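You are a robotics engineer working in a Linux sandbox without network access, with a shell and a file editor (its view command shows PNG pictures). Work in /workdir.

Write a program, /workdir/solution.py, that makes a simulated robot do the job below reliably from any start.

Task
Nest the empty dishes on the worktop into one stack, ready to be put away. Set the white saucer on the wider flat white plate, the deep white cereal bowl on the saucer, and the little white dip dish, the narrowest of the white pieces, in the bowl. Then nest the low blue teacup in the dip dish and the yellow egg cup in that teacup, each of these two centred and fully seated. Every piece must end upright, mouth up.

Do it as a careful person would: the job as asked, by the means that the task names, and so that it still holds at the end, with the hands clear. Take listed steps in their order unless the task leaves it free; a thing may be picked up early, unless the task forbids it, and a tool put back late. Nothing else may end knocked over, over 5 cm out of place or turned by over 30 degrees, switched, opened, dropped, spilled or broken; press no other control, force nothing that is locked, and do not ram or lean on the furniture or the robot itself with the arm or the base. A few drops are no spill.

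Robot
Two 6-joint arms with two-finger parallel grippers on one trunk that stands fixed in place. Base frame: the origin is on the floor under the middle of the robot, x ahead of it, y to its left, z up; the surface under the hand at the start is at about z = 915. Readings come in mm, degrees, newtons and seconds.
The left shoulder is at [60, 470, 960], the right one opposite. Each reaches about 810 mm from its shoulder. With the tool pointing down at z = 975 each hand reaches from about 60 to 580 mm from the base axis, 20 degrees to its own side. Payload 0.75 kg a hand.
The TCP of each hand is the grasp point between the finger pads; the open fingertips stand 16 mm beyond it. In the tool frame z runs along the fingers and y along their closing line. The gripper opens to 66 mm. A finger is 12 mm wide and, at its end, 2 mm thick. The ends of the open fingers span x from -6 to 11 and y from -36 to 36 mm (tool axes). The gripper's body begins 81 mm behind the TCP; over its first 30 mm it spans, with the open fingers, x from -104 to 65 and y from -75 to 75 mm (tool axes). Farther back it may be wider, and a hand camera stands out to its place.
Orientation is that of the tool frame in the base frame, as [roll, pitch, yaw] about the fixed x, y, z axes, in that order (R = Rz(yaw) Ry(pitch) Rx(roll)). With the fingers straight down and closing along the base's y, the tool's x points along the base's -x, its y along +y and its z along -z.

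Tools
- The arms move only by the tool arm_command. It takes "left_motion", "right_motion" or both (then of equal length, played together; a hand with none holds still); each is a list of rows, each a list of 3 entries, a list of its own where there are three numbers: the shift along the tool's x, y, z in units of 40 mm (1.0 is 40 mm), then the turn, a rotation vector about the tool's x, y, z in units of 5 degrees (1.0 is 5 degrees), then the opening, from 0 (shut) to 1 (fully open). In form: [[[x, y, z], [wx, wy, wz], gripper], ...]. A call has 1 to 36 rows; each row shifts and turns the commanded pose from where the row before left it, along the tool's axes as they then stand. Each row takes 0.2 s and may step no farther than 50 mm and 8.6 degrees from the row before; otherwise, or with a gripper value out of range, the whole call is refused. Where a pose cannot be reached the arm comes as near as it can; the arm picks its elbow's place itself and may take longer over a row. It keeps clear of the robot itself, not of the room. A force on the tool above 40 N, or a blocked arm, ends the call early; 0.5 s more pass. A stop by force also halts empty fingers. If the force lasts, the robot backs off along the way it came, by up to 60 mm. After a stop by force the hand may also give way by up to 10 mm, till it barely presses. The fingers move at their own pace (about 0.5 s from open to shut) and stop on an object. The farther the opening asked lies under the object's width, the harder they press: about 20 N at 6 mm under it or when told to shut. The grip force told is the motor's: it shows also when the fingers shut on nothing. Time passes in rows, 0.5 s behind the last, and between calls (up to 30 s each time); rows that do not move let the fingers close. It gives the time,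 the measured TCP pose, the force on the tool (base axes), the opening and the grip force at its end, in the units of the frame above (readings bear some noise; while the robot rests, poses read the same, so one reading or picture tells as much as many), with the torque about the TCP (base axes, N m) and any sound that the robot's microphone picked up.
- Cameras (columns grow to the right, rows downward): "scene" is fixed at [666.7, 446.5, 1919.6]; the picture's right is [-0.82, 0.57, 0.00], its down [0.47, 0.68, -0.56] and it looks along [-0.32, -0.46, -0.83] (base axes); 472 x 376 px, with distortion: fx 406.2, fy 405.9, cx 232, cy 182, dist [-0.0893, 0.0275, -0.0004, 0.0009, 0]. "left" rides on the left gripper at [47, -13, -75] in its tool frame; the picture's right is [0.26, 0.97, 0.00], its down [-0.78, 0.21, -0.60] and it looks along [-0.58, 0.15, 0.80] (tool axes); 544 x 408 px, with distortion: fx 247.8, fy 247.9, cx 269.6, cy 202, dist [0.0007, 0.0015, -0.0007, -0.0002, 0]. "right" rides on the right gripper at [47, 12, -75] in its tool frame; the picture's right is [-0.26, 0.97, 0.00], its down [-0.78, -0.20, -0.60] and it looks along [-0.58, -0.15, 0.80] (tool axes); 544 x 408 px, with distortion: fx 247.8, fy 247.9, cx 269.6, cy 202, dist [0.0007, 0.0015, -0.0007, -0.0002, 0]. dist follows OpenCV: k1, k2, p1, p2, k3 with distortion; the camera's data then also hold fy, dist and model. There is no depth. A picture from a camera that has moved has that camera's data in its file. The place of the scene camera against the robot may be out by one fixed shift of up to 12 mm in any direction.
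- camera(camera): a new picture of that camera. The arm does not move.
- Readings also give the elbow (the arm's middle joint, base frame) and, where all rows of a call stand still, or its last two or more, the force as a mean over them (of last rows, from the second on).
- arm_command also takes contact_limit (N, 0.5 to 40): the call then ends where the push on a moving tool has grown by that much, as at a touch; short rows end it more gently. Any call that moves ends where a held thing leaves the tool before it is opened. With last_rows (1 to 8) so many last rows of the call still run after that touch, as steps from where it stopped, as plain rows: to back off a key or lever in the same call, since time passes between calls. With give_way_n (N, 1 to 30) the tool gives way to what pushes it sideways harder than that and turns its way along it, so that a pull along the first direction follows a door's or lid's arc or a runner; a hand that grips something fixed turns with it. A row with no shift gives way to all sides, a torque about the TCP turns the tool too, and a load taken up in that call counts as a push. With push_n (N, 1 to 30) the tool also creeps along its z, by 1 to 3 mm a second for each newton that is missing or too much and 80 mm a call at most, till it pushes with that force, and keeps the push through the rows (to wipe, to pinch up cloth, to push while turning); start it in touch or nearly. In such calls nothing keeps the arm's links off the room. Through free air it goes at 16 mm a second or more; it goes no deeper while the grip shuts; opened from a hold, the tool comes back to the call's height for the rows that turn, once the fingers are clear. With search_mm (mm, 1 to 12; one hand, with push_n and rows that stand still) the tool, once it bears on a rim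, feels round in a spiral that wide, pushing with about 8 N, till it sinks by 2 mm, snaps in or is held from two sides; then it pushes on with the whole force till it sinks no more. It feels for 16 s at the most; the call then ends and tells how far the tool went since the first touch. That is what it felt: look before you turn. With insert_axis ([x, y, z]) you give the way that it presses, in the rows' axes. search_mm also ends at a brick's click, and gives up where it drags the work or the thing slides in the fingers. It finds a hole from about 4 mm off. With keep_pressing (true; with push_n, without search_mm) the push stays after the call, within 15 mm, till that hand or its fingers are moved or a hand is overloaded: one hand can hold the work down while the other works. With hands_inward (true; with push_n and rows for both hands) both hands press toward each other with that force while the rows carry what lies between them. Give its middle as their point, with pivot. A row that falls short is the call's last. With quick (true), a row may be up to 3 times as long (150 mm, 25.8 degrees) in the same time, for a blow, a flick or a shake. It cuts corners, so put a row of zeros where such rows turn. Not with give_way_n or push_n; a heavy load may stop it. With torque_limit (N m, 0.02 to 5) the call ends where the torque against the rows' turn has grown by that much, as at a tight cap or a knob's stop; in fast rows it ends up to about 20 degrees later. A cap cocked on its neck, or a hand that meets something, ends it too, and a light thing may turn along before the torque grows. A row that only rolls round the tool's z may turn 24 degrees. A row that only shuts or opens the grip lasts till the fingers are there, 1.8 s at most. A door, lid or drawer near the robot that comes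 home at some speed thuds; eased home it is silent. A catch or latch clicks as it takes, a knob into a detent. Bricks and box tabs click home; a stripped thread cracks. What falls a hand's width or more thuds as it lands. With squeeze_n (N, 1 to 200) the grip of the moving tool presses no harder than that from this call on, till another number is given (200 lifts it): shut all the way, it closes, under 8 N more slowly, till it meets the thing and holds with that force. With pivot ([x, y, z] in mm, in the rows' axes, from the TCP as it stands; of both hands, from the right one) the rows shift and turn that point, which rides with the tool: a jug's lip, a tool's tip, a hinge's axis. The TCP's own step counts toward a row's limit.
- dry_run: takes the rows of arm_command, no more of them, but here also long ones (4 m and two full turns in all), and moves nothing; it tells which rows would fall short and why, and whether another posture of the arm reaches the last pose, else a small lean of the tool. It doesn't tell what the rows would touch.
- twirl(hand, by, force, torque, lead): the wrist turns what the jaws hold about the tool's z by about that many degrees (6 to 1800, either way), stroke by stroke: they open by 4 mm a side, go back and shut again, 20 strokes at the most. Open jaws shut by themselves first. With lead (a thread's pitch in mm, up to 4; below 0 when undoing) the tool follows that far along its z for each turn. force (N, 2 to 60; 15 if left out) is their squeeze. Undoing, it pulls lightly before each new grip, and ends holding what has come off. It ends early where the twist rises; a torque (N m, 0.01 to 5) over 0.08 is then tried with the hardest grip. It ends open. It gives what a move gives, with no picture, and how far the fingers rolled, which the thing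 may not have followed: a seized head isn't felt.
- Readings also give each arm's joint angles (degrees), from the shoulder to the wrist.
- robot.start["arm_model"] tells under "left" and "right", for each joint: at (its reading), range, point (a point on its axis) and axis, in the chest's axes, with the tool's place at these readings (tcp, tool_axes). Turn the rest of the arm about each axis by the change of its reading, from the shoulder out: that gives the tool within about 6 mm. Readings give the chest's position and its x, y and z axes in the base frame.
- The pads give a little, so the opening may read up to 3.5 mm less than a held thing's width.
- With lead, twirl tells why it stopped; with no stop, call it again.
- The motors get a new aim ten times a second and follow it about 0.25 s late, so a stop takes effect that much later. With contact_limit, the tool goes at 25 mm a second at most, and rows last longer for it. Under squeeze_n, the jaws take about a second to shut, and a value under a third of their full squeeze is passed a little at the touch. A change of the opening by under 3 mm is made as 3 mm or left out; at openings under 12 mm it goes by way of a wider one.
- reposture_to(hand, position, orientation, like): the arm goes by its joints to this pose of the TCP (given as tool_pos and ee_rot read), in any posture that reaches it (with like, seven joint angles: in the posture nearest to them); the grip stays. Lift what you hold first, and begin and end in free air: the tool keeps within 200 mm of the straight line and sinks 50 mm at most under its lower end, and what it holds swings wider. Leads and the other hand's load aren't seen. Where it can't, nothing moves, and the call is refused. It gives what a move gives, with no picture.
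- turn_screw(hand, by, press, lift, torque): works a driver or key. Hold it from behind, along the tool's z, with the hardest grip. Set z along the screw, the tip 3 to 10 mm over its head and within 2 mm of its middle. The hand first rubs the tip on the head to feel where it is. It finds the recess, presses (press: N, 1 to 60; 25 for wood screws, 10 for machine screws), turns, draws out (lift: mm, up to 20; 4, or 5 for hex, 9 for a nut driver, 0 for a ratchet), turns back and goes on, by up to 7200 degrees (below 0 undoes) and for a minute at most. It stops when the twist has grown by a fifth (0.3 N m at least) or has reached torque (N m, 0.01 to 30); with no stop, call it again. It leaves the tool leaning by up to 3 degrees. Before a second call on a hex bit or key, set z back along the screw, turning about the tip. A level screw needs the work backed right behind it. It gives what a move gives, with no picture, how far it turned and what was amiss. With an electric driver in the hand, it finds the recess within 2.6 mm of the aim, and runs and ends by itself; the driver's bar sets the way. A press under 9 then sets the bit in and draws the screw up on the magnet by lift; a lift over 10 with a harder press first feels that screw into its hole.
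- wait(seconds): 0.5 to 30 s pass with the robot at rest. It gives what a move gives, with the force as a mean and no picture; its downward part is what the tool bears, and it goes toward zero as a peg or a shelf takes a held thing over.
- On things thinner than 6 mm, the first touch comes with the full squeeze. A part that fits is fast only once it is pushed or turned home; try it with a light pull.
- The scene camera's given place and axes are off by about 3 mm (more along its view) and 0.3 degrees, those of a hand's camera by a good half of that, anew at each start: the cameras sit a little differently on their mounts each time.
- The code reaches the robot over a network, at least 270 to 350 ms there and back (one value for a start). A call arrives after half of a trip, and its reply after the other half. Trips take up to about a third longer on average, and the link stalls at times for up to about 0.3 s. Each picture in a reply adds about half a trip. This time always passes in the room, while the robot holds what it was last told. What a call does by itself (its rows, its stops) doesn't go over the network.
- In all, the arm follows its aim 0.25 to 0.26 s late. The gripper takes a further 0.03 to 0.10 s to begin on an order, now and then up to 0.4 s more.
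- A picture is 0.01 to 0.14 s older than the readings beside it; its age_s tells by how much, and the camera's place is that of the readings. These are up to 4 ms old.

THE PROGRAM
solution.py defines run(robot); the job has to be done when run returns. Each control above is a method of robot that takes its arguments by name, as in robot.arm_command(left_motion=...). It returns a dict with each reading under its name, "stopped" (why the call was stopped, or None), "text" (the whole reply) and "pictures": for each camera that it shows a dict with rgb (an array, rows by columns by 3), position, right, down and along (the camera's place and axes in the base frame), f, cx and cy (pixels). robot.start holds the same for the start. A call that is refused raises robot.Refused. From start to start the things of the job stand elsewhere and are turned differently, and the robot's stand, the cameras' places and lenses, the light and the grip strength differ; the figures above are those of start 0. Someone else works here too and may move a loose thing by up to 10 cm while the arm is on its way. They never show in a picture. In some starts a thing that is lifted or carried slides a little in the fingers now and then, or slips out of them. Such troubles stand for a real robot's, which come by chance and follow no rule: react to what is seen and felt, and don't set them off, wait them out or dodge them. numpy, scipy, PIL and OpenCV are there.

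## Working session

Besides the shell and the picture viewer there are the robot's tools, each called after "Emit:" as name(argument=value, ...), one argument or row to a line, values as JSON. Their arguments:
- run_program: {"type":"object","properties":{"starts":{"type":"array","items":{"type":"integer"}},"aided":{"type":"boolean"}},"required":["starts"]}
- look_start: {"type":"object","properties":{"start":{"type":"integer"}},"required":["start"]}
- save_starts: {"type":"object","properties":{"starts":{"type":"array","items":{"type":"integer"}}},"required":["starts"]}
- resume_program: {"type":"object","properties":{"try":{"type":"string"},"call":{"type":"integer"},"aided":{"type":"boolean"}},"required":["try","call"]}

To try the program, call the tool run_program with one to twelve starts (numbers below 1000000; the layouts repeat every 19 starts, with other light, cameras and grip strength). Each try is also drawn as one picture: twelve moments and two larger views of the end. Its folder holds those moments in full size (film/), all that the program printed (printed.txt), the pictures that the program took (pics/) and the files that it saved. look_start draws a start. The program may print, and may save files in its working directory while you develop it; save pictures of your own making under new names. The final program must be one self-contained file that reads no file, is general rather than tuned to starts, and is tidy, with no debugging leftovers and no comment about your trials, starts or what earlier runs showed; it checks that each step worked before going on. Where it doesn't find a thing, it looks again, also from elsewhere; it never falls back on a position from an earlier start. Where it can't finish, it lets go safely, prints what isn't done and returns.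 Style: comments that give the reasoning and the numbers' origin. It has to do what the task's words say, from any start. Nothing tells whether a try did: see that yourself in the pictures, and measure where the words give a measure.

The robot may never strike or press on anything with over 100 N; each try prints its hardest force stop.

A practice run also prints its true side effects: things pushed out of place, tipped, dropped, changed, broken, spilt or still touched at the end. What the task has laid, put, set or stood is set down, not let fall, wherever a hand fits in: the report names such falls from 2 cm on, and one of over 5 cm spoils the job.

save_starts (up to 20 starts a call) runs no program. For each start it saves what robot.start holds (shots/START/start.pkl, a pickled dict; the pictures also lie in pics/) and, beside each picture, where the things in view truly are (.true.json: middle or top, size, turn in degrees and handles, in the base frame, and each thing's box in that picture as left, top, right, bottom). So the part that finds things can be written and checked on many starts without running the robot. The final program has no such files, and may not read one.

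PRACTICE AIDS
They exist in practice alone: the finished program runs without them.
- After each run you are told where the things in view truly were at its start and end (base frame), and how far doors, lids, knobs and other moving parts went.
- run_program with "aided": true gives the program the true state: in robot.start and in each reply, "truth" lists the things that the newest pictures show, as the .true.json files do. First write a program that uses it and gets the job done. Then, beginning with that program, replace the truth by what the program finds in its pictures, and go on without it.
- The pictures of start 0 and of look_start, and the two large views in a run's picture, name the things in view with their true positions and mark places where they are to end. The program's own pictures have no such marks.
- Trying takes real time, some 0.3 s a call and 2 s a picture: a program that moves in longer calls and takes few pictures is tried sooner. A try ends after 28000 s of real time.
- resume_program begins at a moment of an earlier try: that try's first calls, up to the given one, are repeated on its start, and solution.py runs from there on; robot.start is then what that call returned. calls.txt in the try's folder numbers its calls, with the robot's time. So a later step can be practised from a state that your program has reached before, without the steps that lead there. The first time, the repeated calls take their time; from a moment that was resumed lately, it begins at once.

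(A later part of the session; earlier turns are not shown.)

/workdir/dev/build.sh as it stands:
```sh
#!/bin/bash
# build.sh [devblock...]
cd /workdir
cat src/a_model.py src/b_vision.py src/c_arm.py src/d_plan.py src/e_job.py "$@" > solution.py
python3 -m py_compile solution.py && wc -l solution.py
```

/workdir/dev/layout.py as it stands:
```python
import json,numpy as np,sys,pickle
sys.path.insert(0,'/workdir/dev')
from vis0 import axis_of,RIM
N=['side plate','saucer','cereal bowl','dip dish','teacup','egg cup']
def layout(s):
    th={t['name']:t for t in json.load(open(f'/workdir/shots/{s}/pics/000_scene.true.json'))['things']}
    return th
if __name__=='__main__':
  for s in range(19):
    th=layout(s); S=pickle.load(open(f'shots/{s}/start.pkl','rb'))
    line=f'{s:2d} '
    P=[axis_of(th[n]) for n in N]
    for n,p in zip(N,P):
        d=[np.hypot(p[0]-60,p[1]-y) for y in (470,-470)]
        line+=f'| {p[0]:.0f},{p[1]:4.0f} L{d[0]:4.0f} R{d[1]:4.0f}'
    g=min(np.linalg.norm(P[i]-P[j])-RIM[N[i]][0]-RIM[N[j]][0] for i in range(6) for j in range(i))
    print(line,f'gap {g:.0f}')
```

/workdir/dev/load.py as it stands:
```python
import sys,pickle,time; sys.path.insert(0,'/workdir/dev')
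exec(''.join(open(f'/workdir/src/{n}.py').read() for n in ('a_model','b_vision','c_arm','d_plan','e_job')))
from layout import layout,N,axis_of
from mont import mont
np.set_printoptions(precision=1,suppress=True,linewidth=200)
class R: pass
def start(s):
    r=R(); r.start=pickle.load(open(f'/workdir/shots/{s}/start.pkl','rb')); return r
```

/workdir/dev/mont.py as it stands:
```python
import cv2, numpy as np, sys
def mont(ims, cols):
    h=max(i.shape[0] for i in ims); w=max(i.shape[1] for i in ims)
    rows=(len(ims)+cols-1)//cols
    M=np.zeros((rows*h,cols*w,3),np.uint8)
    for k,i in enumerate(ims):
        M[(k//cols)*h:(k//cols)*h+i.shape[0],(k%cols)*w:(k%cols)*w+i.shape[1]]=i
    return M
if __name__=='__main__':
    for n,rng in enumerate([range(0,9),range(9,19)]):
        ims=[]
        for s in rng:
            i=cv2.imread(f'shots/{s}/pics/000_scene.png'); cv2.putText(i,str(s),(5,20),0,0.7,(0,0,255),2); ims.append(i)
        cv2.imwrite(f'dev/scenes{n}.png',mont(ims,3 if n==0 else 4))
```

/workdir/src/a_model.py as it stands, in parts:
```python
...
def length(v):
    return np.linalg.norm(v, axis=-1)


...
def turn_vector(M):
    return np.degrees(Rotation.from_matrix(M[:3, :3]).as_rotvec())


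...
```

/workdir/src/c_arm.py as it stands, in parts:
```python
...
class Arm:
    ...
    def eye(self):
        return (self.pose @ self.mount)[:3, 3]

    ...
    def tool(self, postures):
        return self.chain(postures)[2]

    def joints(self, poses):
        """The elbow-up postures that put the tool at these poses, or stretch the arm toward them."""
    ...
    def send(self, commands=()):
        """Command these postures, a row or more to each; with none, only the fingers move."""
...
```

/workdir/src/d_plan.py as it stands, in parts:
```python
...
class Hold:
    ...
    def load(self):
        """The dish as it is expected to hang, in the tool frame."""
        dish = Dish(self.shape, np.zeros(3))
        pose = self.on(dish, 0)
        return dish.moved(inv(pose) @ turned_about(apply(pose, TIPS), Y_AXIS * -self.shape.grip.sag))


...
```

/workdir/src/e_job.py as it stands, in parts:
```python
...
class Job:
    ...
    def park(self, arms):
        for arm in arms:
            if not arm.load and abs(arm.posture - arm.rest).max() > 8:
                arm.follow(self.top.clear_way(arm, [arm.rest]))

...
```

```bash
cd /workdir; for s in 10 18 13; do echo == $s; grep -v '^  File\|^    [a-z^~ ]' runs/014_start$s/trace.txt | cut -c1-230; done
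```

```text
== 10
  9 exam sau 1.10/1.0 t0.0 est[289.6 233. ] true[297. 235. 925.]t0
  11 exam tea 1.04/0.9 t0.0 est[469.1 169.4] true[474.  165.8 946. ]t0
  14 exam pla 1.09/0.9 t0.0 est[349.8 -90.8] true[358. -91. 925.]t0
  16 exam dip 0.99/1.0 t0.0 est[ 526.5 -290.8] true[ 524. -287.  930.]t0
  18 exam egg 1.08/1.0 t0.0 est[ 652.  -319.9] true[ 652. -301.  946.]t0
  20 exam bow 1.04/1.0 t0.0 est[ 339.2 -382.7] true[ 339. -372.  949.]t0
STACK  | [358. -91. 925.]t0
PLAN 20 saucer right pitch 0 side -1 bearings 270 300 cost 1.8 None handle 260
  22 pick sau 0.82/0.8 t0.0 est[315.2 236.2] true[297. 235. 925.]t0
  24 pick sau 0.83/0.6 t0.0 est[304.2 240.7] true[297. 235. 925.]t0
   28 shut w 3.8 [297. 240. 928.]t5
   30 lifted w 1.8 [ 298.  236. 1001.]t22
   !! 31 stops so far: 1, the hardest at 40 N | stopped in row 3 (right hand): the force on the tool passed its limit at 40 N (the readings are from after the stop); the commanded pose is now the measured one
## 31 Trying again: stopped in row 3 (right hand): the force on the tool passed its limit at 40 N (the readings are from after the stop); the commanded pose is now the measured one
"solution.py", line 1393, in follow
    _follow(self,postures)
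<run_path>.Setback: stopped in row 3 (right hand): the force on the tool passed its limit at 40 N (the readings are from after the stop); the commanded pose is now the measured one

During handling of the above exception, another exception occurred:

Traceback (most recent call last):
<run_path>.Lost: holding

calls 31 real 120 cpu 7
== 18
  6 exam sau 1.03/0.9 t0.0 est[286.1 717.7] true[287. 715. 925.]t0
  8 exam tea 0.80/1.0 t0.0 est[512.2 631.6] true[510.5 640.4 946. ]t0
  10 exam pla 1.03/0.8 t0.0 est[379.9 349.1] true[373. 362. 925.]t0
  12 exam egg 1.02/1.0 t0.0 est[662.5 266.8] true[634. 278. 946.]t0
  14 exam dip 1.02/1.0 t0.0 est[540.8  79.3] true[531.  85. 930.]t0
  16 exam bow 0.93/1.0 t0.0 est[311.5  66. ] true[306.  68. 949.]t0
STACK  | [373. 362. 925.]t0
PLAN 16 saucer left pitch 0 side 1 bearings 165 120 cost 0.6 None handle 15
  19 pick sau 0.82/0.9 t0.0 est[278.7 720.9] true[287. 715. 925.]t0
  21 pick sau 0.88/0.7 t0.0 est[282.2 718. ] true[287. 715. 925.]t0
   25 shut w 4.4 [290. 715. 926.]t3
   26 lifted w 2.0 [284. 716. 963.]t21
  33 exam sau 0.66/0.9 0.82/0.9 t21.4 rel[  4.7 -23.4  69.4] err[ -0.3 -16.4  13.4] T21
   !! 34 stops so far: 1, the hardest at 40 N | stopped in row 5 (right hand): the force on the tool passed its limit at 40 N (the readings are from after the stop); the commanded pose is now the measured one
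## 34 Trying again: stopped in row 5 (right hand): the force on the tool passed its limit at 40 N (the readings are from after the stop); the commanded pose is now the measured one
"solution.py", line 1393, in follow
    _follow(self,postures)
<run_path>.Setback: stopped in row 5 (right hand): the force on the tool passed its limit at 40 N (the readings are from after the stop); the commanded pose is now the measured one

During handling of the above exception, another exception occurred:

Traceback (most recent call last):
<run_path>.Lost: holding

calls 34 real 167 cpu 7
== 13
  9 exam sau 1.09/1.0 t0.0 est[270.1 272.1] true[273. 283. 925.]t0
  11 exam tea 0.91/0.9 t0.0 est[497.3 254.7] true[509.9 260.2 946. ]t0
  13 exam pla 1.07/0.9 t0.0 est[352.1  48.8] true[352.  55. 925.]t0
  15 exam egg 1.12/1.0 t0.0 est[536.3  35.1] true[537.  47. 946.]t0
  18 exam dip 0.97/1.0 t0.0 est[ 552.6 -144.7] true[ 547. -148.  930.]t0
  20 exam bow 1.12/1.0 t0.0 est[ 346.4 -223.6] true[ 346. -208.  949.]t0
STACK  | [352.  55. 925.]t0
PLAN 20 saucer left pitch 0 side 1 bearings 105 105 cost 1.3 None handle 170
  23 pick sau 0.90/0.7 t0.0 est[269.6 281. ] true[273. 283. 925.]t0
  25 pick sau 0.20/0.7 t0.0 est[269.7 284.4] true[298. 230. 925.]t0
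## 25 Trying again: the saucer is not where it was
   25 seat w 66.0 pla[352.  55. 925.]t0 sau[298. 230. 925.]t0
   27 open w 66.0 pla[352.  55. 925.]t0 sau[298. 230. 925.]t0
   28 out pla[352.  55. 925.]t0 sau[298. 230. 925.]t0
  30 exam sau 0.52/0.9 t0.0 est[296.9 237.1] true[298. 230. 925.]t0
  30 exam sau 1.09/0.9 t0.0 est[291.  220.1] true[298. 230. 925.]t0
STACK  | [352.  55. 925.]t0
PLAN 30 saucer left pitch 0 side 1 bearings 105 105 cost 1.2 None handle 170
  32 pick sau 0.96/0.6 t0.0 est[294.2 227.1] true[298. 230. 925.]t0
  34 pick sau 1.04/0.5 t0.0 est[291.1 225.2] true[298. 230. 925.]t0
   41 shut w 3.7 [299. 228. 927.]t4
   42 lifted w 1.6 [295. 233. 984.]t20
  45 exam sau 0.96/0.9 0.97/1.0 t20.7 rel[ 5.9  2.5 62.6] err[ 2.9 -1.5  5.6] T20
  47 exam sau 0.98/0.9 0.87/0.9 t21.1 rel[ 6.2 -1.6 64.2] err[ 2.2 -4.6  6.2] T20
  47 BOTH sau 0.96/0.9 0.87/0.9 t21.2 rel[ 4.8 -0.2 66.4] err[ 0.8 -3.2  8.4] T20
  51 watch sau 0.86/0.9 0.91/0.9 t20.7 rel[-1.5  1.8 42.7] err[ 1.5 -3.2  7.7] T20
  54 watch sau 0.83/0.9 0.93/0.9 t20.5 rel[-1.   2.7 30.8] err[ 2.  -3.3  7.8] T20
   56 seat w 4.3 pla[352.  55. 925.]t0 sau[353.  56. 932.]t1
   58 open w 17.1 pla[353.  57. 929.]t4 sau[354.  58. 935.]t4
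   59 out pla[354.  61. 925.]t0 sau[355.  62. 931.]t0
  60 watch sau 0.41/0.9 1.06/1.0 t1.3 rel[3.  5.3 8.3] err[2.  4.3 2.3] T0
  63 exam sau 1.02/0.8 1.11/0.9 t0.9 rel[0.6 1.1 7.3] err[-0.4  0.1  1.3] T0
  63 BOTH sau 0.78/0.9 0.88/0.9 t2.3 rel[0.2 1.5 9.7] err[-0.8  0.5  3.7] T0
STACK 0.73 | [354.  61. 925.]t0 [355.  62. 931.]t0
PLAN 63 bowl right pitch 0 side -1 bearings 225 255 cost 0.7 None handle 170
  66 pick bow 1.24/0.6 t0.0 est[ 348.  -218.3] true[ 346. -208.  949.]t0
  68 pick bow 1.15/0.5 t0.0 est[ 348.7 -214.2] true[ 346. -208.  949.]t0
   73 shut w 9.9 [ 350. -211.  950.]t2
   74 lifted w 9.9 [ 349. -210.  974.]t2
  78 exam bow 0.94/1.0 1.11/1.0 0.94/0.9 t3.7 rel[-10.3  -4.7  71.6] err[0.7 0.3 2.6] T3
  80 exam bow 0.92/1.0 1.08/1.0 1.10/0.9 t2.9 rel[-11.   -4.4  70.3] err[-0.   0.6  1.3] T3
  80 BOTH bow 0.93/1.0 1.09/1.0 1.06/0.9 t3.0 rel[-10.6  -4.8  70.1] err[0.4 0.2 1.1] T3
  82 watch bow 0.93/0.9 1.04/1.0 1.17/0.9 t0.6 rel[ 0.1 -1.7 52.3] err[-1.9  0.3  1.3] T0
  84 watch bow 0.93/0.9 1.08/1.0 1.17/0.9 t0.2 rel[ 0.5 -0.3 35.2] err[-2.5  0.7  1.2] T1
   85 seat w 3.1 pla[354.  61. 925.]t0 sau[355.  62. 931.]t0 bow[358.  63. 962.]t1
   87 open w 31.9 pla[354.  61. 925.]t0 sau[355.  62. 931.]t0 bow[359.  63. 961.]t0
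   88 out pla[354.  61. 925.]t0 sau[355.  62. 931.]t0 bow[359.  63. 961.]t0
  89 watch bow 0.90/0.9 1.07/1.0 1.18/1.0 t0.5 rel[ 2.5  1.8 32. ] err[-1.5  0.8  2. ] T0
  92 exam bow 0.93/0.9 1.13/1.0 1.09/0.8 t0.7 rel[ 3.5 -0.8 31.1] err[-0.5 -1.8  1.1] T0
  92 BOTH bow 0.89/0.9 1.08/1.0 1.09/0.9 t0.4 rel[ 4.2  0.6 29.9] err[ 0.2 -0.4 -0.1] T0
STACK 0.14 0.54 | [354.  61. 925.]t0 [355.  62. 931.]t0 [359.  63. 961.]t0
PLAN 92 dip dish right pitch -24 side 1 bearings 150 180 cost 1.7 None handle 170
  94 pick dip 1.01/1.0 t0.0 est[ 544.6 -142. ] true[ 547. -148.  930.]t0
  97 pick dip 0.87/0.9 t0.0 est[ 543.9 -148.9] true[ 547. -148.  930.]t0
   101 shut w 10.2 [ 548. -148.  930.]t0
   103 lifted w 8.4 [ 548. -144.  958.]t14
  107 exam dip 0.91/1.0 1.13/1.0 1.14/1.0 0.91/0.9 t12.5 rel[ 0.  15.5 97.4] err[4.  8.5 9.4] T12
  109 exam dip 0.84/1.0 1.11/1.0 1.19/1.0 0.80/0.7 t11.8 rel[-7.3 14.  97.8] err[-3.3  6.   9.8] T12
  109 BOTH dip 0.88/1.0 1.10/1.0 1.16/1.0 0.67/0.8 t12.0 rel[-2.1 11.1 94.2] err[1.9 3.1 6.2] T12
  113 watch dip 0.86/1.0 1.11/1.0 1.19/1.0 0.73/0.7 t12.8 rel[ 5.  -5.4 64.7] err[1.  0.6 5.7] T13
  117 watch dip 0.86/1.0 1.11/1.0 1.18/1.0 0.79/0.7 t12.8 rel[ 6.3 -0.2 63.9] err[1.3 0.8 5.9] T13
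  121 watch dip 0.89/1.0 1.12/1.0 1.18/0.8 0.97/0.6 t14.7 rel[ 4.7 -1.7 18.9] err[-0.3  1.3  5.9] T13
  124 watch dip 0.86/1.0 1.12/1.0 1.16/0.8 0.94/0.6 t14.8 rel[ 6.2  0.9 23.7] err[-0.8  1.9  5.7] T13
  128 watch dip 0.88/1.0 1.13/1.0 1.12/0.7 1.01/0.5 t13.2 rel[ 6.  -1.1  0.4] err[1.  1.9 4.4] T10
   129 seat w 7.8 sau[355.  62. 931.]t0 bow[362.  63. 961.]t0 dip[368.  62. 956.]t8
   131 open w 15.5 sau[355.  62. 931.]t0 bow[359.  61. 961.]t0 dip[369.  61. 952.]t4
   132 out sau[355.  62. 931.]t0 bow[359.  61. 961.]t0 dip[369.  61. 952.]t4
  133 watch dip 0.85/1.0 1.13/1.0 1.18/0.8 1.03/0.9 t2.7 rel[ 10.   -1.1 -11.6] err[-0.  -1.1 -2.6] T4
  136 exam dip 0.89/0.9 1.15/1.0 1.08/0.8 1.08/0.9 t4.5 rel[ 11.    1.6 -12.2] err[ 1.   1.6 -3.2] T4
  136 BOTH dip 0.85/0.9 1.14/1.0 1.11/0.8 1.00/0.9 t2.9 rel[  9.7  -0.2 -10.5] err[-0.3 -0.2 -1.5] T4
STACK 0.14 0.59 1.58 | [354.  61. 925.]t0 [355.  62. 931.]t0 [359.  61. 961.]t0 [369.  61. 952.]t4
## 136 The dip dish does not sit well.
PLAN 136 dip dish left pitch -12 side 1 bearings 60 60 cost 1.0 None handle 170
  139 pick dip 0.96/0.3 1.10/0.2 0.84/0.5 0.93/0.8 t3.1 rel[ 10.5  -1.1 -10.9] err[ 0.5 -1.1 -1.9] T4
  141 pick dip 1.01/0.8 t3.2 est[361.3  60.7] true[369.  61. 952.]t4
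## 141 Trying again: the dip dish is not where it was
   141 seat w 65.7 sau[355.  62. 931.]t0 bow[359.  61. 961.]t0 dip[369.  61. 952.]t4
   143 open w 65.7 sau[355.  62. 931.]t0 bow[359.  61. 961.]t0 dip[369.  61. 952.]t4
   144 out sau[355.  62. 931.]t0 bow[359.  61. 961.]t0 dip[369.  61. 952.]t4
  146 exam dip 1.14/0.7 t3.1 est[361.   58.4] true[369.  61. 952.]t4
  146 exam dip 1.14/0.7 t3.1 est[361.   58.4] true[369.  61. 952.]t4
  149 exam dip 1.03/0.9 t3.1 est[364.7  63.1] true[369.  61. 952.]t4
  149 exam dip 1.03/0.9 t3.1 est[364.7  63.1] true[369.  61. 952.]t4
  152 exam dip 0.75/1.0 t3.1 est[359.3  56.9] true[369.  61. 952.]t4
  152 exam dip 0.74/1.0 t3.1 est[359.5  56.4] true[369.  61. 952.]t4
  156 exam dip 0.52/1.0 t3.1 est[ 544.6 -617.9] true[369.  61. 952.]t4
  156 exam dip 0.53/1.0 t3.1 est[ 544.6 -618.3] true[369.  61. 952.]t4
  158 exam dip 0.54/1.0 t3.1 est[ 550.6 -610.3] true[369.  61. 952.]t4
  158 exam dip 0.46/1.0 t3.0 est[ 484.5 -631.2] true[369.  61. 952.]t4
  160 exam dip 0.54/1.0 t3.1 est[ 551.1 -608.9] true[369.  61. 952.]t4
  160 exam dip 0.48/1.0 t3.1 est[ 490.8 -635.1] true[369.  61. 952.]t4
  162 exam dip 0.52/1.0 t3.1 est[ 512.8 -722.7] true[369.  61. 952.]t4
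  164 exam dip 0.49/1.0 t3.1 est[ 724.7 -561.1] true[369.  61. 952.]t4
  166 exam dip 0.40/1.0 t3.1 est[571.1  48.8] true[369.  61. 952.]t4
  169 exam dip 1.06/1.0 t3.1 est[361.8  55.8] true[369.  61. 952.]t4
  171 exam dip 0.82/1.0 t3.1 est[517.4 258.7] true[369.  61. 952.]t4
  173 exam dip 0.62/1.0 t3.1 est[662.1 559.8] true[369.  61. 952.]t4
  175 exam dip 0.60/1.0 t3.0 est[674.6 769. ] true[369.  61. 952.]t4
ame} is not where it was")
<run_path>.Setback: the dip dish is not where it was

During handling of the above exception, another exception occurred:

Traceback (most recent call last):
<run_path>.Lost: the dip dish is nowhere to be seen

calls 175 real 711 cpu 31
```

View /workdir/runs/014_start10/film.png

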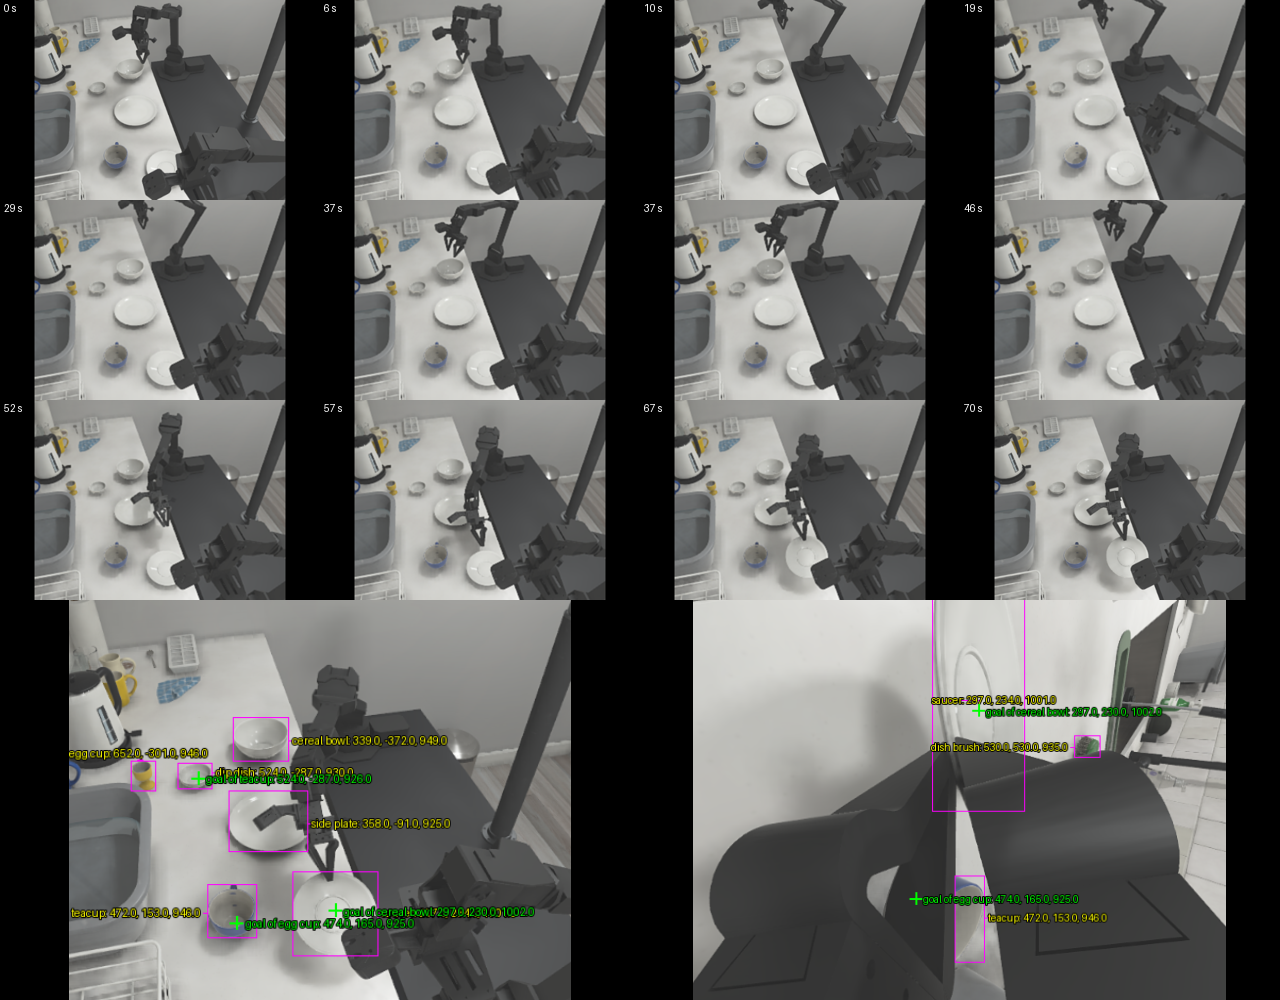

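```bash
cd /workdir; ls runs/014_start10; tail -4 runs/014_start10/calls.txt | cut -c1-900; python3 - <<'E'
import pickle,numpy as np
np.set_printoptions(precision=1,suppress=True,linewidth=200)
for s in (10,18):
    J=pickle.load(open(f'runs/014_start{s}/joints.pkl','rb'))
    for j in J[-7:]: print(s,j['n'],j['side'],j['fn'],j['rows'],'q',j['q'],'cmd-q',j['cmd']-j['q'],'goal-q',j['goal']-j['q'],'dp',j['dp'],'off',j['offsets'])
E
```

```text
calls.txt
film
film.png
fit009_sau.jpg
fit011_tea.jpg
fit014_pla.jpg
fit016_dip.jpg
fit018_egg.jpg
fit020_bow.jpg
fit022_sau.jpg
fit024_sau.jpg
joints.pkl
log.pkl
pics
printed.txt
solution.py
trace.txt
28 61.5 s arm_command
29 66.7 s arm_command
30 67.9 s arm_command
31 69.4 s arm_command
10 21 right travel 21 q [60.8 21.4 83.1 43.1 37.  32.7] cmd-q [ 0.3 -0.5 -0.7 -0.2 -0.2  0.2] goal-q [ 0.4 -1.1  0.2 -0.5  0.1  0.7] dp [-4.6 -0.3  9.6] off [-0.4  1.9 -1.  -3.2 -1.   3.2]
10 23 right reach 9 q [62.  33.2 70.8 39.3 36.8 35.7] cmd-q [ 0.2 -0.2 -1.1 -0.   0.2  0.1] goal-q [-0.1  0.5 -0.5  0.5  0.1 -0.1] dp [ 0.9  1.8 -1. ] off [ 0.7  1.5 -1.5 -2.4 -1.4  4.1]
10 25 right reach 3 q [61.1 35.8 69.  41.4 36.9 33.3] cmd-q [-0.  -0.2 -1.1 -0.2  0.1  0.5] goal-q [ 0.1  0.1 -0.1 -0.1 -0.1  0.4] dp [-0.1  0.6 -0.9] off [ 0.7  1.6 -1.6 -2.5 -1.6  4. ]
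10 26 right reach 4 q [62.2 41.3 61.8 38.9 37.6 37. ] cmd-q [ 0.4 -0.1 -1.6 -0.8  0.4  1.2] goal-q [ 0.2  0.1 -0.5 -0.4  0.3  0.5] dp [-1.3  1.4  1.3] off [ 0.7  1.6 -1.6 -2.5 -1.6  4. ]
10 27 right reach 2 q [62.8 43.2 58.7 37.6 38.1 38.8] cmd-q [ 0.3 -0.1 -1.7 -1.   0.7  1.2] goal-q [-0.1  0.  -0.1 -0.1  0.3 -0. ] dp [ 0.3 -0.6 -0.4] off [ 0.7  1.6 -1.6 -2.5 -1.6  4. ]
10 29 right reach 21 q [63.  42.8 40.4 26.6 55.  53.6] cmd-q [ 0.1 -0.9 -0.8  0.5 -0.  -0.3] goal-q [-0.2 -0.8  0.5  1.2 -0.6 -0.9] dp [-0.2 -0.3  8.9] off [ 0.7  1.6 -1.6 -2.5 -1.6  4. ]
10 30 right reach 2 q [62.7 42.9 41.  28.  54.6 52.5] cmd-q [-0.1 -3.3 -0.   0.5 -0.6 -0.4] goal-q [ 0.1 -0.9 -0.1 -0.2 -0.2  0.1] dp [-0.4 -0.5 11.2] off [ 0.7  1.6 -1.6 -2.5 -1.6  4. ]
18 20 left reach 7 q [ 93.7  -2.2 124.6 -43.8  81.6  35.7] cmd-q [ 0.2  0.2  0.3 -0.6 -0.1  0.8] goal-q [ 0.2  0.5  0.1 -0.1  0.3  0.4] dp [-0.7 -0.6 -1.5] off [ 1.4  0.5 -0.6 -2.5  0.8  1.3]
18 22 left reach 3 q [ 92.3   1.1 124.3 -45.1  79.   37. ] cmd-q [ 0.3  0.3 -0.8 -0.4  0.2  1. ] goal-q [ 0.2  0.1 -0.1  0.2  0.4  0.3] dp [-1.2 -0.4  0. ] off [ 1.4  0.5 -0.6 -2.5  0.8  1.2]
18 23 left reach 4 q [ 88.5   1.8 126.5 -47.5  75.3  37.8] cmd-q [ 0.1  0.   0.2 -0.3  0.1  0.3] goal-q [-0.2 -0.3  0.1  0.2 -0.2 -0.7] dp [ 0.5 -0.6  0.3] off [ 1.4  0.5 -0.6 -2.5  0.8  1.2]
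18 24 left reach 2 q [ 87.1   1.8 127.  -48.1  74.2  36.8] cmd-q [ 0.  -0.6  0.4 -0.3 -0.3  0.3] goal-q [-0.1 -0.1  0.2 -0.  -0.4  0.2] dp [ 0.1 -0.1 -0.7] off [ 1.4  0.5 -0.6 -2.5  0.8  1.2]
18 26 left reach 12 q [ 86.9  -4.6 121.6 -45.9  81.7  27.7] cmd-q [ 0.2 -1.6 -0.6 -0.5  0.3  0.2] goal-q [ 0.  -0.1  0.  -0.6  0.1 -0.2] dp [1.3 0.2 2.1] off [ 1.4  0.5 -0.6 -2.5  0.8  1.2]
18 28 left travel 45 q [ 18.3 -21.9 134.7 -51.8  67.1  10.7] cmd-q [-0.2 -1.4  0.1 -0.9 -0.4  0. ] goal-q [-0.3  0.2 -0.2 -0.2 -0.3 -0.2] dp [ 1.6 -1.   0.4] off [ 1.4  0.5 -0.6 -2.5  0.8  1.2]
18 32 right travel 23 q [71.4 43.2 38.8 -2.2 59.7  3.3] cmd-q [ 0.2 -1.   0.4  0.  -1.1  0. ] goal-q [ 0.2 -1.7  0.8  0.1 -0.8 -0. ] dp [-2.6 -0.9 15.2] off [0. 0. 0. 0. 0. 0.]
```

```bash
cd /workdir; cat > dev/block_force.py <<'E'


import pickle
class Spy:
    def __init__(s,r): s.r=r; s.start=r.start; s.last=None
    def __getattr__(s,name):
        def call(**k):
            s.last=getattr(s.r,name)(**k); return s.last
        return call
def run(robot):
    R=Spy(robot); job=Job(R); L=[]
    job.park(job.arms)
    for arm,yaw in ((job.arms[1],72),(job.arms[0],-72)):
        def go(qs):
            stop=None
            try: arm.send(qs)
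            except Setback as e: stop=str(e)[:30]
            L.append(dict(side=arm.side,cmd=qs[-1],q=arm.joints(arm.reading),F=R.last[arm.side+'_ft_force'],M=R.last[arm.side+'_moment'],stop=stop,n=len(qs)))
        for el,sh in ((125,-10),(90,10),(60,27),(45,35),(36,42),(28,46)):
            q=np.array([yaw,sh,el,0,55,0.])
            go([q])
            for d in ((4,4,4),(-4,-4,-4),(0,0,0),(-4,4,4),(4,-4,-4),(-4,4,-4),(4,-4,4),(0,0,0)):
                go([q+np.array([d[0]*.5,d[0],d[1],d[2],d[2],d[2]])])
        go([np.array([yaw,-10,125,0,55,0.])]); go([arm.rest])
    pickle.dump(L,open('force.pkl','wb')); print('stops',[(l['side'],l['q'][2].round()) for l in L if l['stop']])
E
dev/build.sh dev/block_force.py
```

```text
1331 solution.py
```

Emit:
run_program(
  starts=[10,18,13],
  aided=true,
)

```text
start 10: the program ran to its end; ended at 205 s after 126 calls; force stops 8, the hardest at 40 N; side effects: none; picture: runs/015_start10/film.png
truly, at the start (base frame, mm): saucer middle [297.0, 235.0, 925.0], turned 43.0 degrees; side plate middle [358.0, -91.0, 925.0], turned 73.0 degrees; cereal bowl middle [339.0, -372.0, 949.0], turned 79.0 degrees; dip dish middle [524.0, -287.0, 930.0], turned 139.0 degrees; teacup middle [472.0, 153.0, 946.0], turned -99.0 degrees; egg cup middle [652.0, -301.0, 946.0], turned 163.0 degrees; dish brush middle [530.0, 530.0, 935.0], turned 88.0 degrees
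truly, at the end (base frame, mm): saucer middle [297.0, 235.0, 925.0], turned 43.0 degrees; side plate middle [358.0, -91.0, 925.0], turned 73.0 degrees; cereal bowl middle [339.0, -372.0, 949.0], turned 79.0 degrees; dip dish middle [524.0, -287.0, 930.0], turned 139.0 degrees; teacup middle [472.0, 153.0, 946.0], turned -99.0 degrees; egg cup middle [652.0, -301.0, 946.0], turned 163.0 degrees; dish brush middle [530.0, 530.0, 935.0], turned 88.0 degrees
stops [('right', np.float64(36.0)), ('right', np.float64(36.0)), ('right', np.float64(31.0)), ('right', np.float64(28.0)), ('right', np.float64(34.0)), ('left', np.float64(39.0)), ('left', np.float64(36.0)), ('left', np.float64(29.0))]

start 18: the program ran to its end; ended at 208 s after 121 calls; force stops 5, the hardest at 40 N; side effects: none; picture: runs/015_start18/film.png
truly, at the start (base frame, mm): saucer middle [287.0, 715.0, 925.0], turned 153.0 degrees; side plate middle [373.0, 362.0, 925.0], turned -107.0 degrees; cereal bowl middle [306.0, 68.0, 949.0], turned -52.0 degrees; dip dish middle [531.0, 85.0, 930.0], turned 100.0 degrees; teacup middle [521.0, 648.0, 946.0], turned 36.0 degrees; egg cup middle [634.0, 278.0, 946.0], turned 130.0 degrees; ice cube tray middle [540.0, -520.0, 931.0], turned -88.0 degrees; blue dish cloth middle [566.0, -286.0, 919.0], its own corners [[584.0, -289.0, 917.0], [485.0, -355.0, 919.0], [631.0, -343.0, 916.0], [623.0, -198.0, 918.0]], 73% lying open; teaspoon middle [655.0, -530.0, 922.0], turned -80.0 degrees
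truly, at the end (base frame, mm): saucer middle [287.0, 715.0, 925.0], turned 153.0 degrees; side plate middle [373.0, 362.0, 925.0], turned -107.0 degrees; cereal bowl middle [334.0, -31.0, 949.0], turned -5.0 degrees; dip dish middle [531.0, 85.0, 930.0], turned 100.0 degrees; teacup middle [521.0, 648.0, 946.0], turned 36.0 degrees; egg cup middle [634.0, 278.0, 946.0], turned 130.0 degrees; ice cube tray middle [540.0, -520.0, 931.0], turned -88.0 degrees; blue dish cloth middle [566.0, -286.0, 919.0], its own corners [[584.0, -289.0, 917.0], [485.0, -355.0, 919.0], [631.0, -343.0, 916.0], [623.0, -198.0, 918.0]], 73% lying open
truly, parts that move: right base cupboard door turns from 0 (shut) to 108 (open) degrees: 0 at the start, 0 to 0 on the way, 0 at the end; kettle switch turns from 0 (shut) to 14 (open) degrees: 0 at the start, 0 to 0 on the way, 0 at the end
stops [('right', np.float64(36.0)), ('right', np.float64(35.0)), ('right', np.float64(28.0)), ('right', np.float64(27.0)), ('left', np.float64(36.0))]

start 13: the program ran to its end; ended at 208 s after 119 calls; force stops 1, the hardest at 40 N; side effects: none; picture: runs/015_start13/film.png
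truly, at the start (base frame, mm): saucer middle [273.0, 283.0, 925.0], turned -94.0 degrees; side plate middle [352.0, 55.0, 925.0], turned -2.0 degrees; cereal bowl middle [346.0, -208.0, 949.0], turned -76.0 degrees; dip dish middle [547.0, -148.0, 930.0], turned 48.0 degrees; teacup middle [497.0, 262.0, 946.0], turned 172.0 degrees; egg cup middle [537.0, 47.0, 946.0], turned 107.0 degrees
truly, at the end (base frame, mm): saucer middle [278.0, 285.0, 925.0], turned -98.0 degrees; side plate middle [352.0, 55.0, 925.0], turned -2.0 degrees; cereal bowl middle [346.0, -204.0, 949.0], turned -70.0 degrees; dip dish middle [547.0, -148.0, 930.0], turned 48.0 degrees; teacup middle [497.0, 262.0, 946.0], turned 172.0 degrees; egg cup middle [537.0, 47.0, 946.0], turned 107.0 degrees; blue dish cloth middle [566.0, -586.0, 919.0], its own corners [[584.0, -589.0, 917.0], [485.0, -655.0, 919.0], [631.0, -643.0, 916.0], [623.0, -498.0, 918.0]], 73% lying open
truly, parts that move: kettle switch turns from 0 (shut) to 14 (open) degrees: 0 at the start, 0 to 0 on the way, 0 at the end
stops [('left', np.float64(36.0))]
```

```bash
cd /workdir/dev; cat > tforce.py <<'E'
from load import *
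job=Job(start(10)); A=dict(left=job.arms[0],right=job.arms[1])
def jac(arm,q):
    P=arm.tool(q); J=[]
    for e in np.eye(6)*0.01:
        Q=arm.tool(q+e); J.append(np.r_[(Q-P)[:3,3]/1000,np.radians(turn_vector(Q@inv(P)))]/np.radians(0.01))
    return np.array(J).T
if __name__=='__main__':
  for s in (10,18,13):
    L=pickle.load(open(f'../runs/015_start{s}/force.pkl','rb'))
    for side in ('right','left'):
        X=[]
        for l in L:
            if l['side']!=side: continue
            tau=jac(A[side],l['q']).T@np.r_[l['F'],l['M']]; lead=l['cmd']-l['q']
            X.append(np.r_[l['q'][1:3],lead,tau,length(np.array(l['F'])),bool(l['stop'])])
        X=np.array(X)
        print(s,side)
        for k in range(6):
            B=X[9*k+1:9*k+9]; ok=B[:,-1]==0; C=B[ok]
            print('  el %3.0f'%B[:,1].mean(),'lead sh %.1f..%.1f el %.1f..%.1f j5 %.1f..%.1f'%tuple(f(C[:,i]) for i in (3,4,6) for f in (min,max)),'| tau sh %.1f..%.1f el %.1f..%.1f j5 %.2f..%.2f'%tuple(f(C[:,i]) for i in (9,10,12) for f in (min,max)),'F',' '.join('%2.0f%s'%(f,'!' if st else '') for f,st in B[:,-2:]))
E
python3 tforce.py
```

```text
10 right
  el 125 lead sh -2.0..0.3 el -1.2..0.7 j5 -0.4..0.6 | tau sh -1.9..3.5 el -5.2..4.9 j5 -3.29..2.99 F  5  9  5 15 13 15 13 16
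  el  90 lead sh -2.9..-0.0 el -1.1..1.0 j5 -0.9..0.7 | tau sh -3.0..4.3 el -5.7..6.2 j5 -3.93..3.87 F  5  7  6 19 19 20 20 21
  el  60 lead sh -3.0..0.3 el -2.2..0.5 j5 -0.8..1.1 | tau sh -3.9..5.0 el -7.3..7.6 j5 -5.26..5.10 F  7  7  6 26 25 28 29 31
  el  46 lead sh -3.0..0.9 el -3.1..0.2 j5 -0.4..1.6 | tau sh -4.0..5.5 el -7.7..7.2 j5 -6.36..5.90 F  9  7  6 33 32 36 28 39
  el  35 lead sh -3.6..-0.3 el -0.8..1.2 j5 -0.8..0.5 | tau sh -3.7..4.7 el -3.1..5.8 j5 -4.08..5.17 F  6  7  4 24 25 37! 31 36!
  el  27 lead sh -4.3..-0.1 el -0.7..2.4 j5 -1.6..0.1 | tau sh -4.1..5.5 el -6.3..5.0 j5 -6.99..5.13 F 10 10  8 39 28 24! 32 35!
10 left
  el 126 lead sh -2.0..0.2 el -1.9..-0.1 j5 -0.1..1.1 | tau sh -2.4..2.9 el -4.9..5.0 j5 -3.02..2.85 F  7  7  6 13 13 15 14 15
  el  91 lead sh -2.3..0.3 el -2.2..-0.5 j5 0.1..0.8 | tau sh -2.7..4.2 el -5.6..6.1 j5 -3.83..3.60 F  5  8  5 18 17 19 19 20
  el  61 lead sh -2.8..-0.1 el -3.3..-0.4 j5 -0.2..1.1 | tau sh -3.4..5.0 el -6.7..6.7 j5 -4.92..4.93 F  6  7  6 25 25 27 26 29
  el  47 lead sh -2.7..0.4 el -2.7..-0.8 j5 0.3..1.3 | tau sh -3.1..5.4 el -7.1..7.8 j5 -5.88..5.92 F  4  8  7 32 30 30 34 36
  el  38 lead sh -2.5..0.7 el -3.8..-1.2 j5 0.3..1.7 | tau sh -4.3..5.1 el -7.1..7.0 j5 -6.46..5.98 F  8  7 16 35 34 22! 35 32!
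  el  28 lead sh -3.8..0.4 el -1.9..1.1 j5 -1.5..0.8 | tau sh -4.9..4.6 el -6.7..5.0 j5 -6.83..5.16 F 12  7 13 38 32 36! 30 27
18 right
  el 125 lead sh -2.4..0.5 el -1.0..0.6 j5 -0.9..0.8 | tau sh -2.3..3.2 el -5.2..5.5 j5 -3.41..3.26 F  5  8  7 15 14 15 14 16
  el  90 lead sh -2.6..0.4 el -1.3..0.8 j5 -1.2..0.6 | tau sh -2.8..4.7 el -5.9..6.4 j5 -3.89..3.91 F  5  8  5 18 18 19 19 22
  el  60 lead sh -3.0..0.1 el -1.5..0.4 j5 -0.8..0.5 | tau sh -3.9..4.9 el -6.9..7.4 j5 -5.46..5.21 F  8  7  7 27 26 28 28 31
  el  46 lead sh -3.1..0.1 el -1.1..-0.2 j5 -0.8..0.9 | tau sh -4.2..4.9 el -8.2..7.9 j5 -6.57..6.30 F 14  7  7 31 18 32 36 39
  el  36 lead sh -3.7..0.1 el -1.4..1.1 j5 -0.9..0.7 | tau sh -3.8..5.9 el -5.8..3.5 j5 -5.92..1.63 F  6  8  6 32  4 36! 11 35!
  el  28 lead sh -3.5..-0.4 el -3.2..1.4 j5 -0.9..0.9 | tau sh -2.0..5.6 el -6.5..7.2 j5 -6.87..6.20 F 37 10 13 39 32 18!  8 35!
18 left
  el 126 lead sh -1.8..0.5 el -1.8..0.1 j5 -0.1..0.8 | tau sh -2.1..3.0 el -4.9..5.7 j5 -2.87..2.69 F  5  8  6 13 12 13 15 14
  el  91 lead sh -2.2..0.4 el -1.6..0.1 j5 -0.6..0.9 | tau sh -2.8..4.6 el -5.9..5.5 j5 -3.59..3.78 F  6  8  5 17 18 18 19 19
  el  61 lead sh -2.5..0.1 el -1.8..-0.0 j5 -0.4..0.9 | tau sh -3.3..3.6 el -6.9..6.9 j5 -5.01..5.10 F  6  9  7 25 26 24 26 30
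  el  46 lead sh -3.4..0.4 el -2.2..1.1 j5 -1.1..1.1 | tau sh -4.2..5.2 el -7.1..7.9 j5 -6.15..6.00 F  7  8  9 32 31 20 34 37
  el  37 lead sh -2.8..0.8 el -3.5..-0.6 j5 -0.7..1.2 | tau sh -4.0..5.5 el -6.9..7.8 j5 -6.33..6.53 F  8 10  8 34 34 38 38 37!
  el  27 lead sh -4.1..-0.2 el -1.5..1.8 j5 -1.1..0.1 | tau sh -3.7..5.8 el -6.1..5.1 j5 -6.59..5.06 F  8  8  8 37 32 37  9 38
13 right
  el 125 lead sh -1.9..0.2 el -0.9..0.6 j5 -0.6..0.6 | tau sh -1.8..2.8 el -4.4..4.5 j5 -3.01..2.56 F  6  7  5 14 11 14 12 13
  el  90 lead sh -2.3..0.0 el -1.3..0.1 j5 -0.9..0.5 | tau sh -2.2..3.8 el -5.3..5.9 j5 -3.33..3.45 F  4  7  4 16 16 17 18 19
  el  60 lead sh -3.1..0.0 el -1.5..0.6 j5 -0.5..0.5 | tau sh -4.0..4.5 el -5.6..6.7 j5 -4.60..4.65 F  7  7  4 24 24 25 25 18
  el  46 lead sh -3.1..0.1 el -1.9..0.4 j5 -0.4..0.5 | tau sh -2.7..3.8 el -6.9..7.0 j5 -5.79..5.48 F  4  9  3 29 29 32 31 35
  el  37 lead sh -3.1..0.1 el -1.5..0.4 j5 -0.4..0.8 | tau sh -3.7..3.7 el -6.4..4.3 j5 -6.23..4.30 F  6 10  9 34 25 34 14 37
  el  29 lead sh -3.9..0.9 el -2.6..1.5 j5 -1.2..1.5 | tau sh -3.3..4.3 el -6.2..4.3 j5 -6.37..4.65 F  5  7  9 36 29 37 26 33
13 left
  el 125 lead sh -1.7..0.4 el -1.0..0.4 j5 -0.7..0.6 | tau sh -3.1..2.8 el -4.6..4.8 j5 -2.96..2.88 F 11  7  5 13 13 14 12 14
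  el  90 lead sh -2.7..-0.0 el -1.2..0.4 j5 -0.4..0.6 | tau sh -2.7..3.4 el -5.3..5.5 j5 -3.87..3.51 F  4  6  5 18 16 18 17 20
  el  60 lead sh -3.1..-0.1 el -0.9..1.2 j5 -1.0..0.4 | tau sh -3.3..4.2 el -6.3..6.9 j5 -4.93..4.70 F  4  6  6 25 24 26 26 28
  el  46 lead sh -2.8..-0.1 el -1.1..-0.2 j5 -0.7..0.7 | tau sh -3.8..4.8 el -6.7..6.4 j5 -5.73..5.22 F  8  7  4 30 31 32  3 34
  el  37 lead sh -3.0..0.3 el -2.2..0.2 j5 -0.7..0.6 | tau sh -4.8..4.3 el -6.6..6.8 j5 -6.13..5.85 F  8  7  7 34 15 36 34 31!
  el  29 lead sh -4.8..0.9 el -3.5..1.5 j5 -1.3..1.4 | tau sh -7.7..3.3 el -6.2..6.1 j5 -6.43..5.43 F 11 27 34 36 30 39 28 14
```

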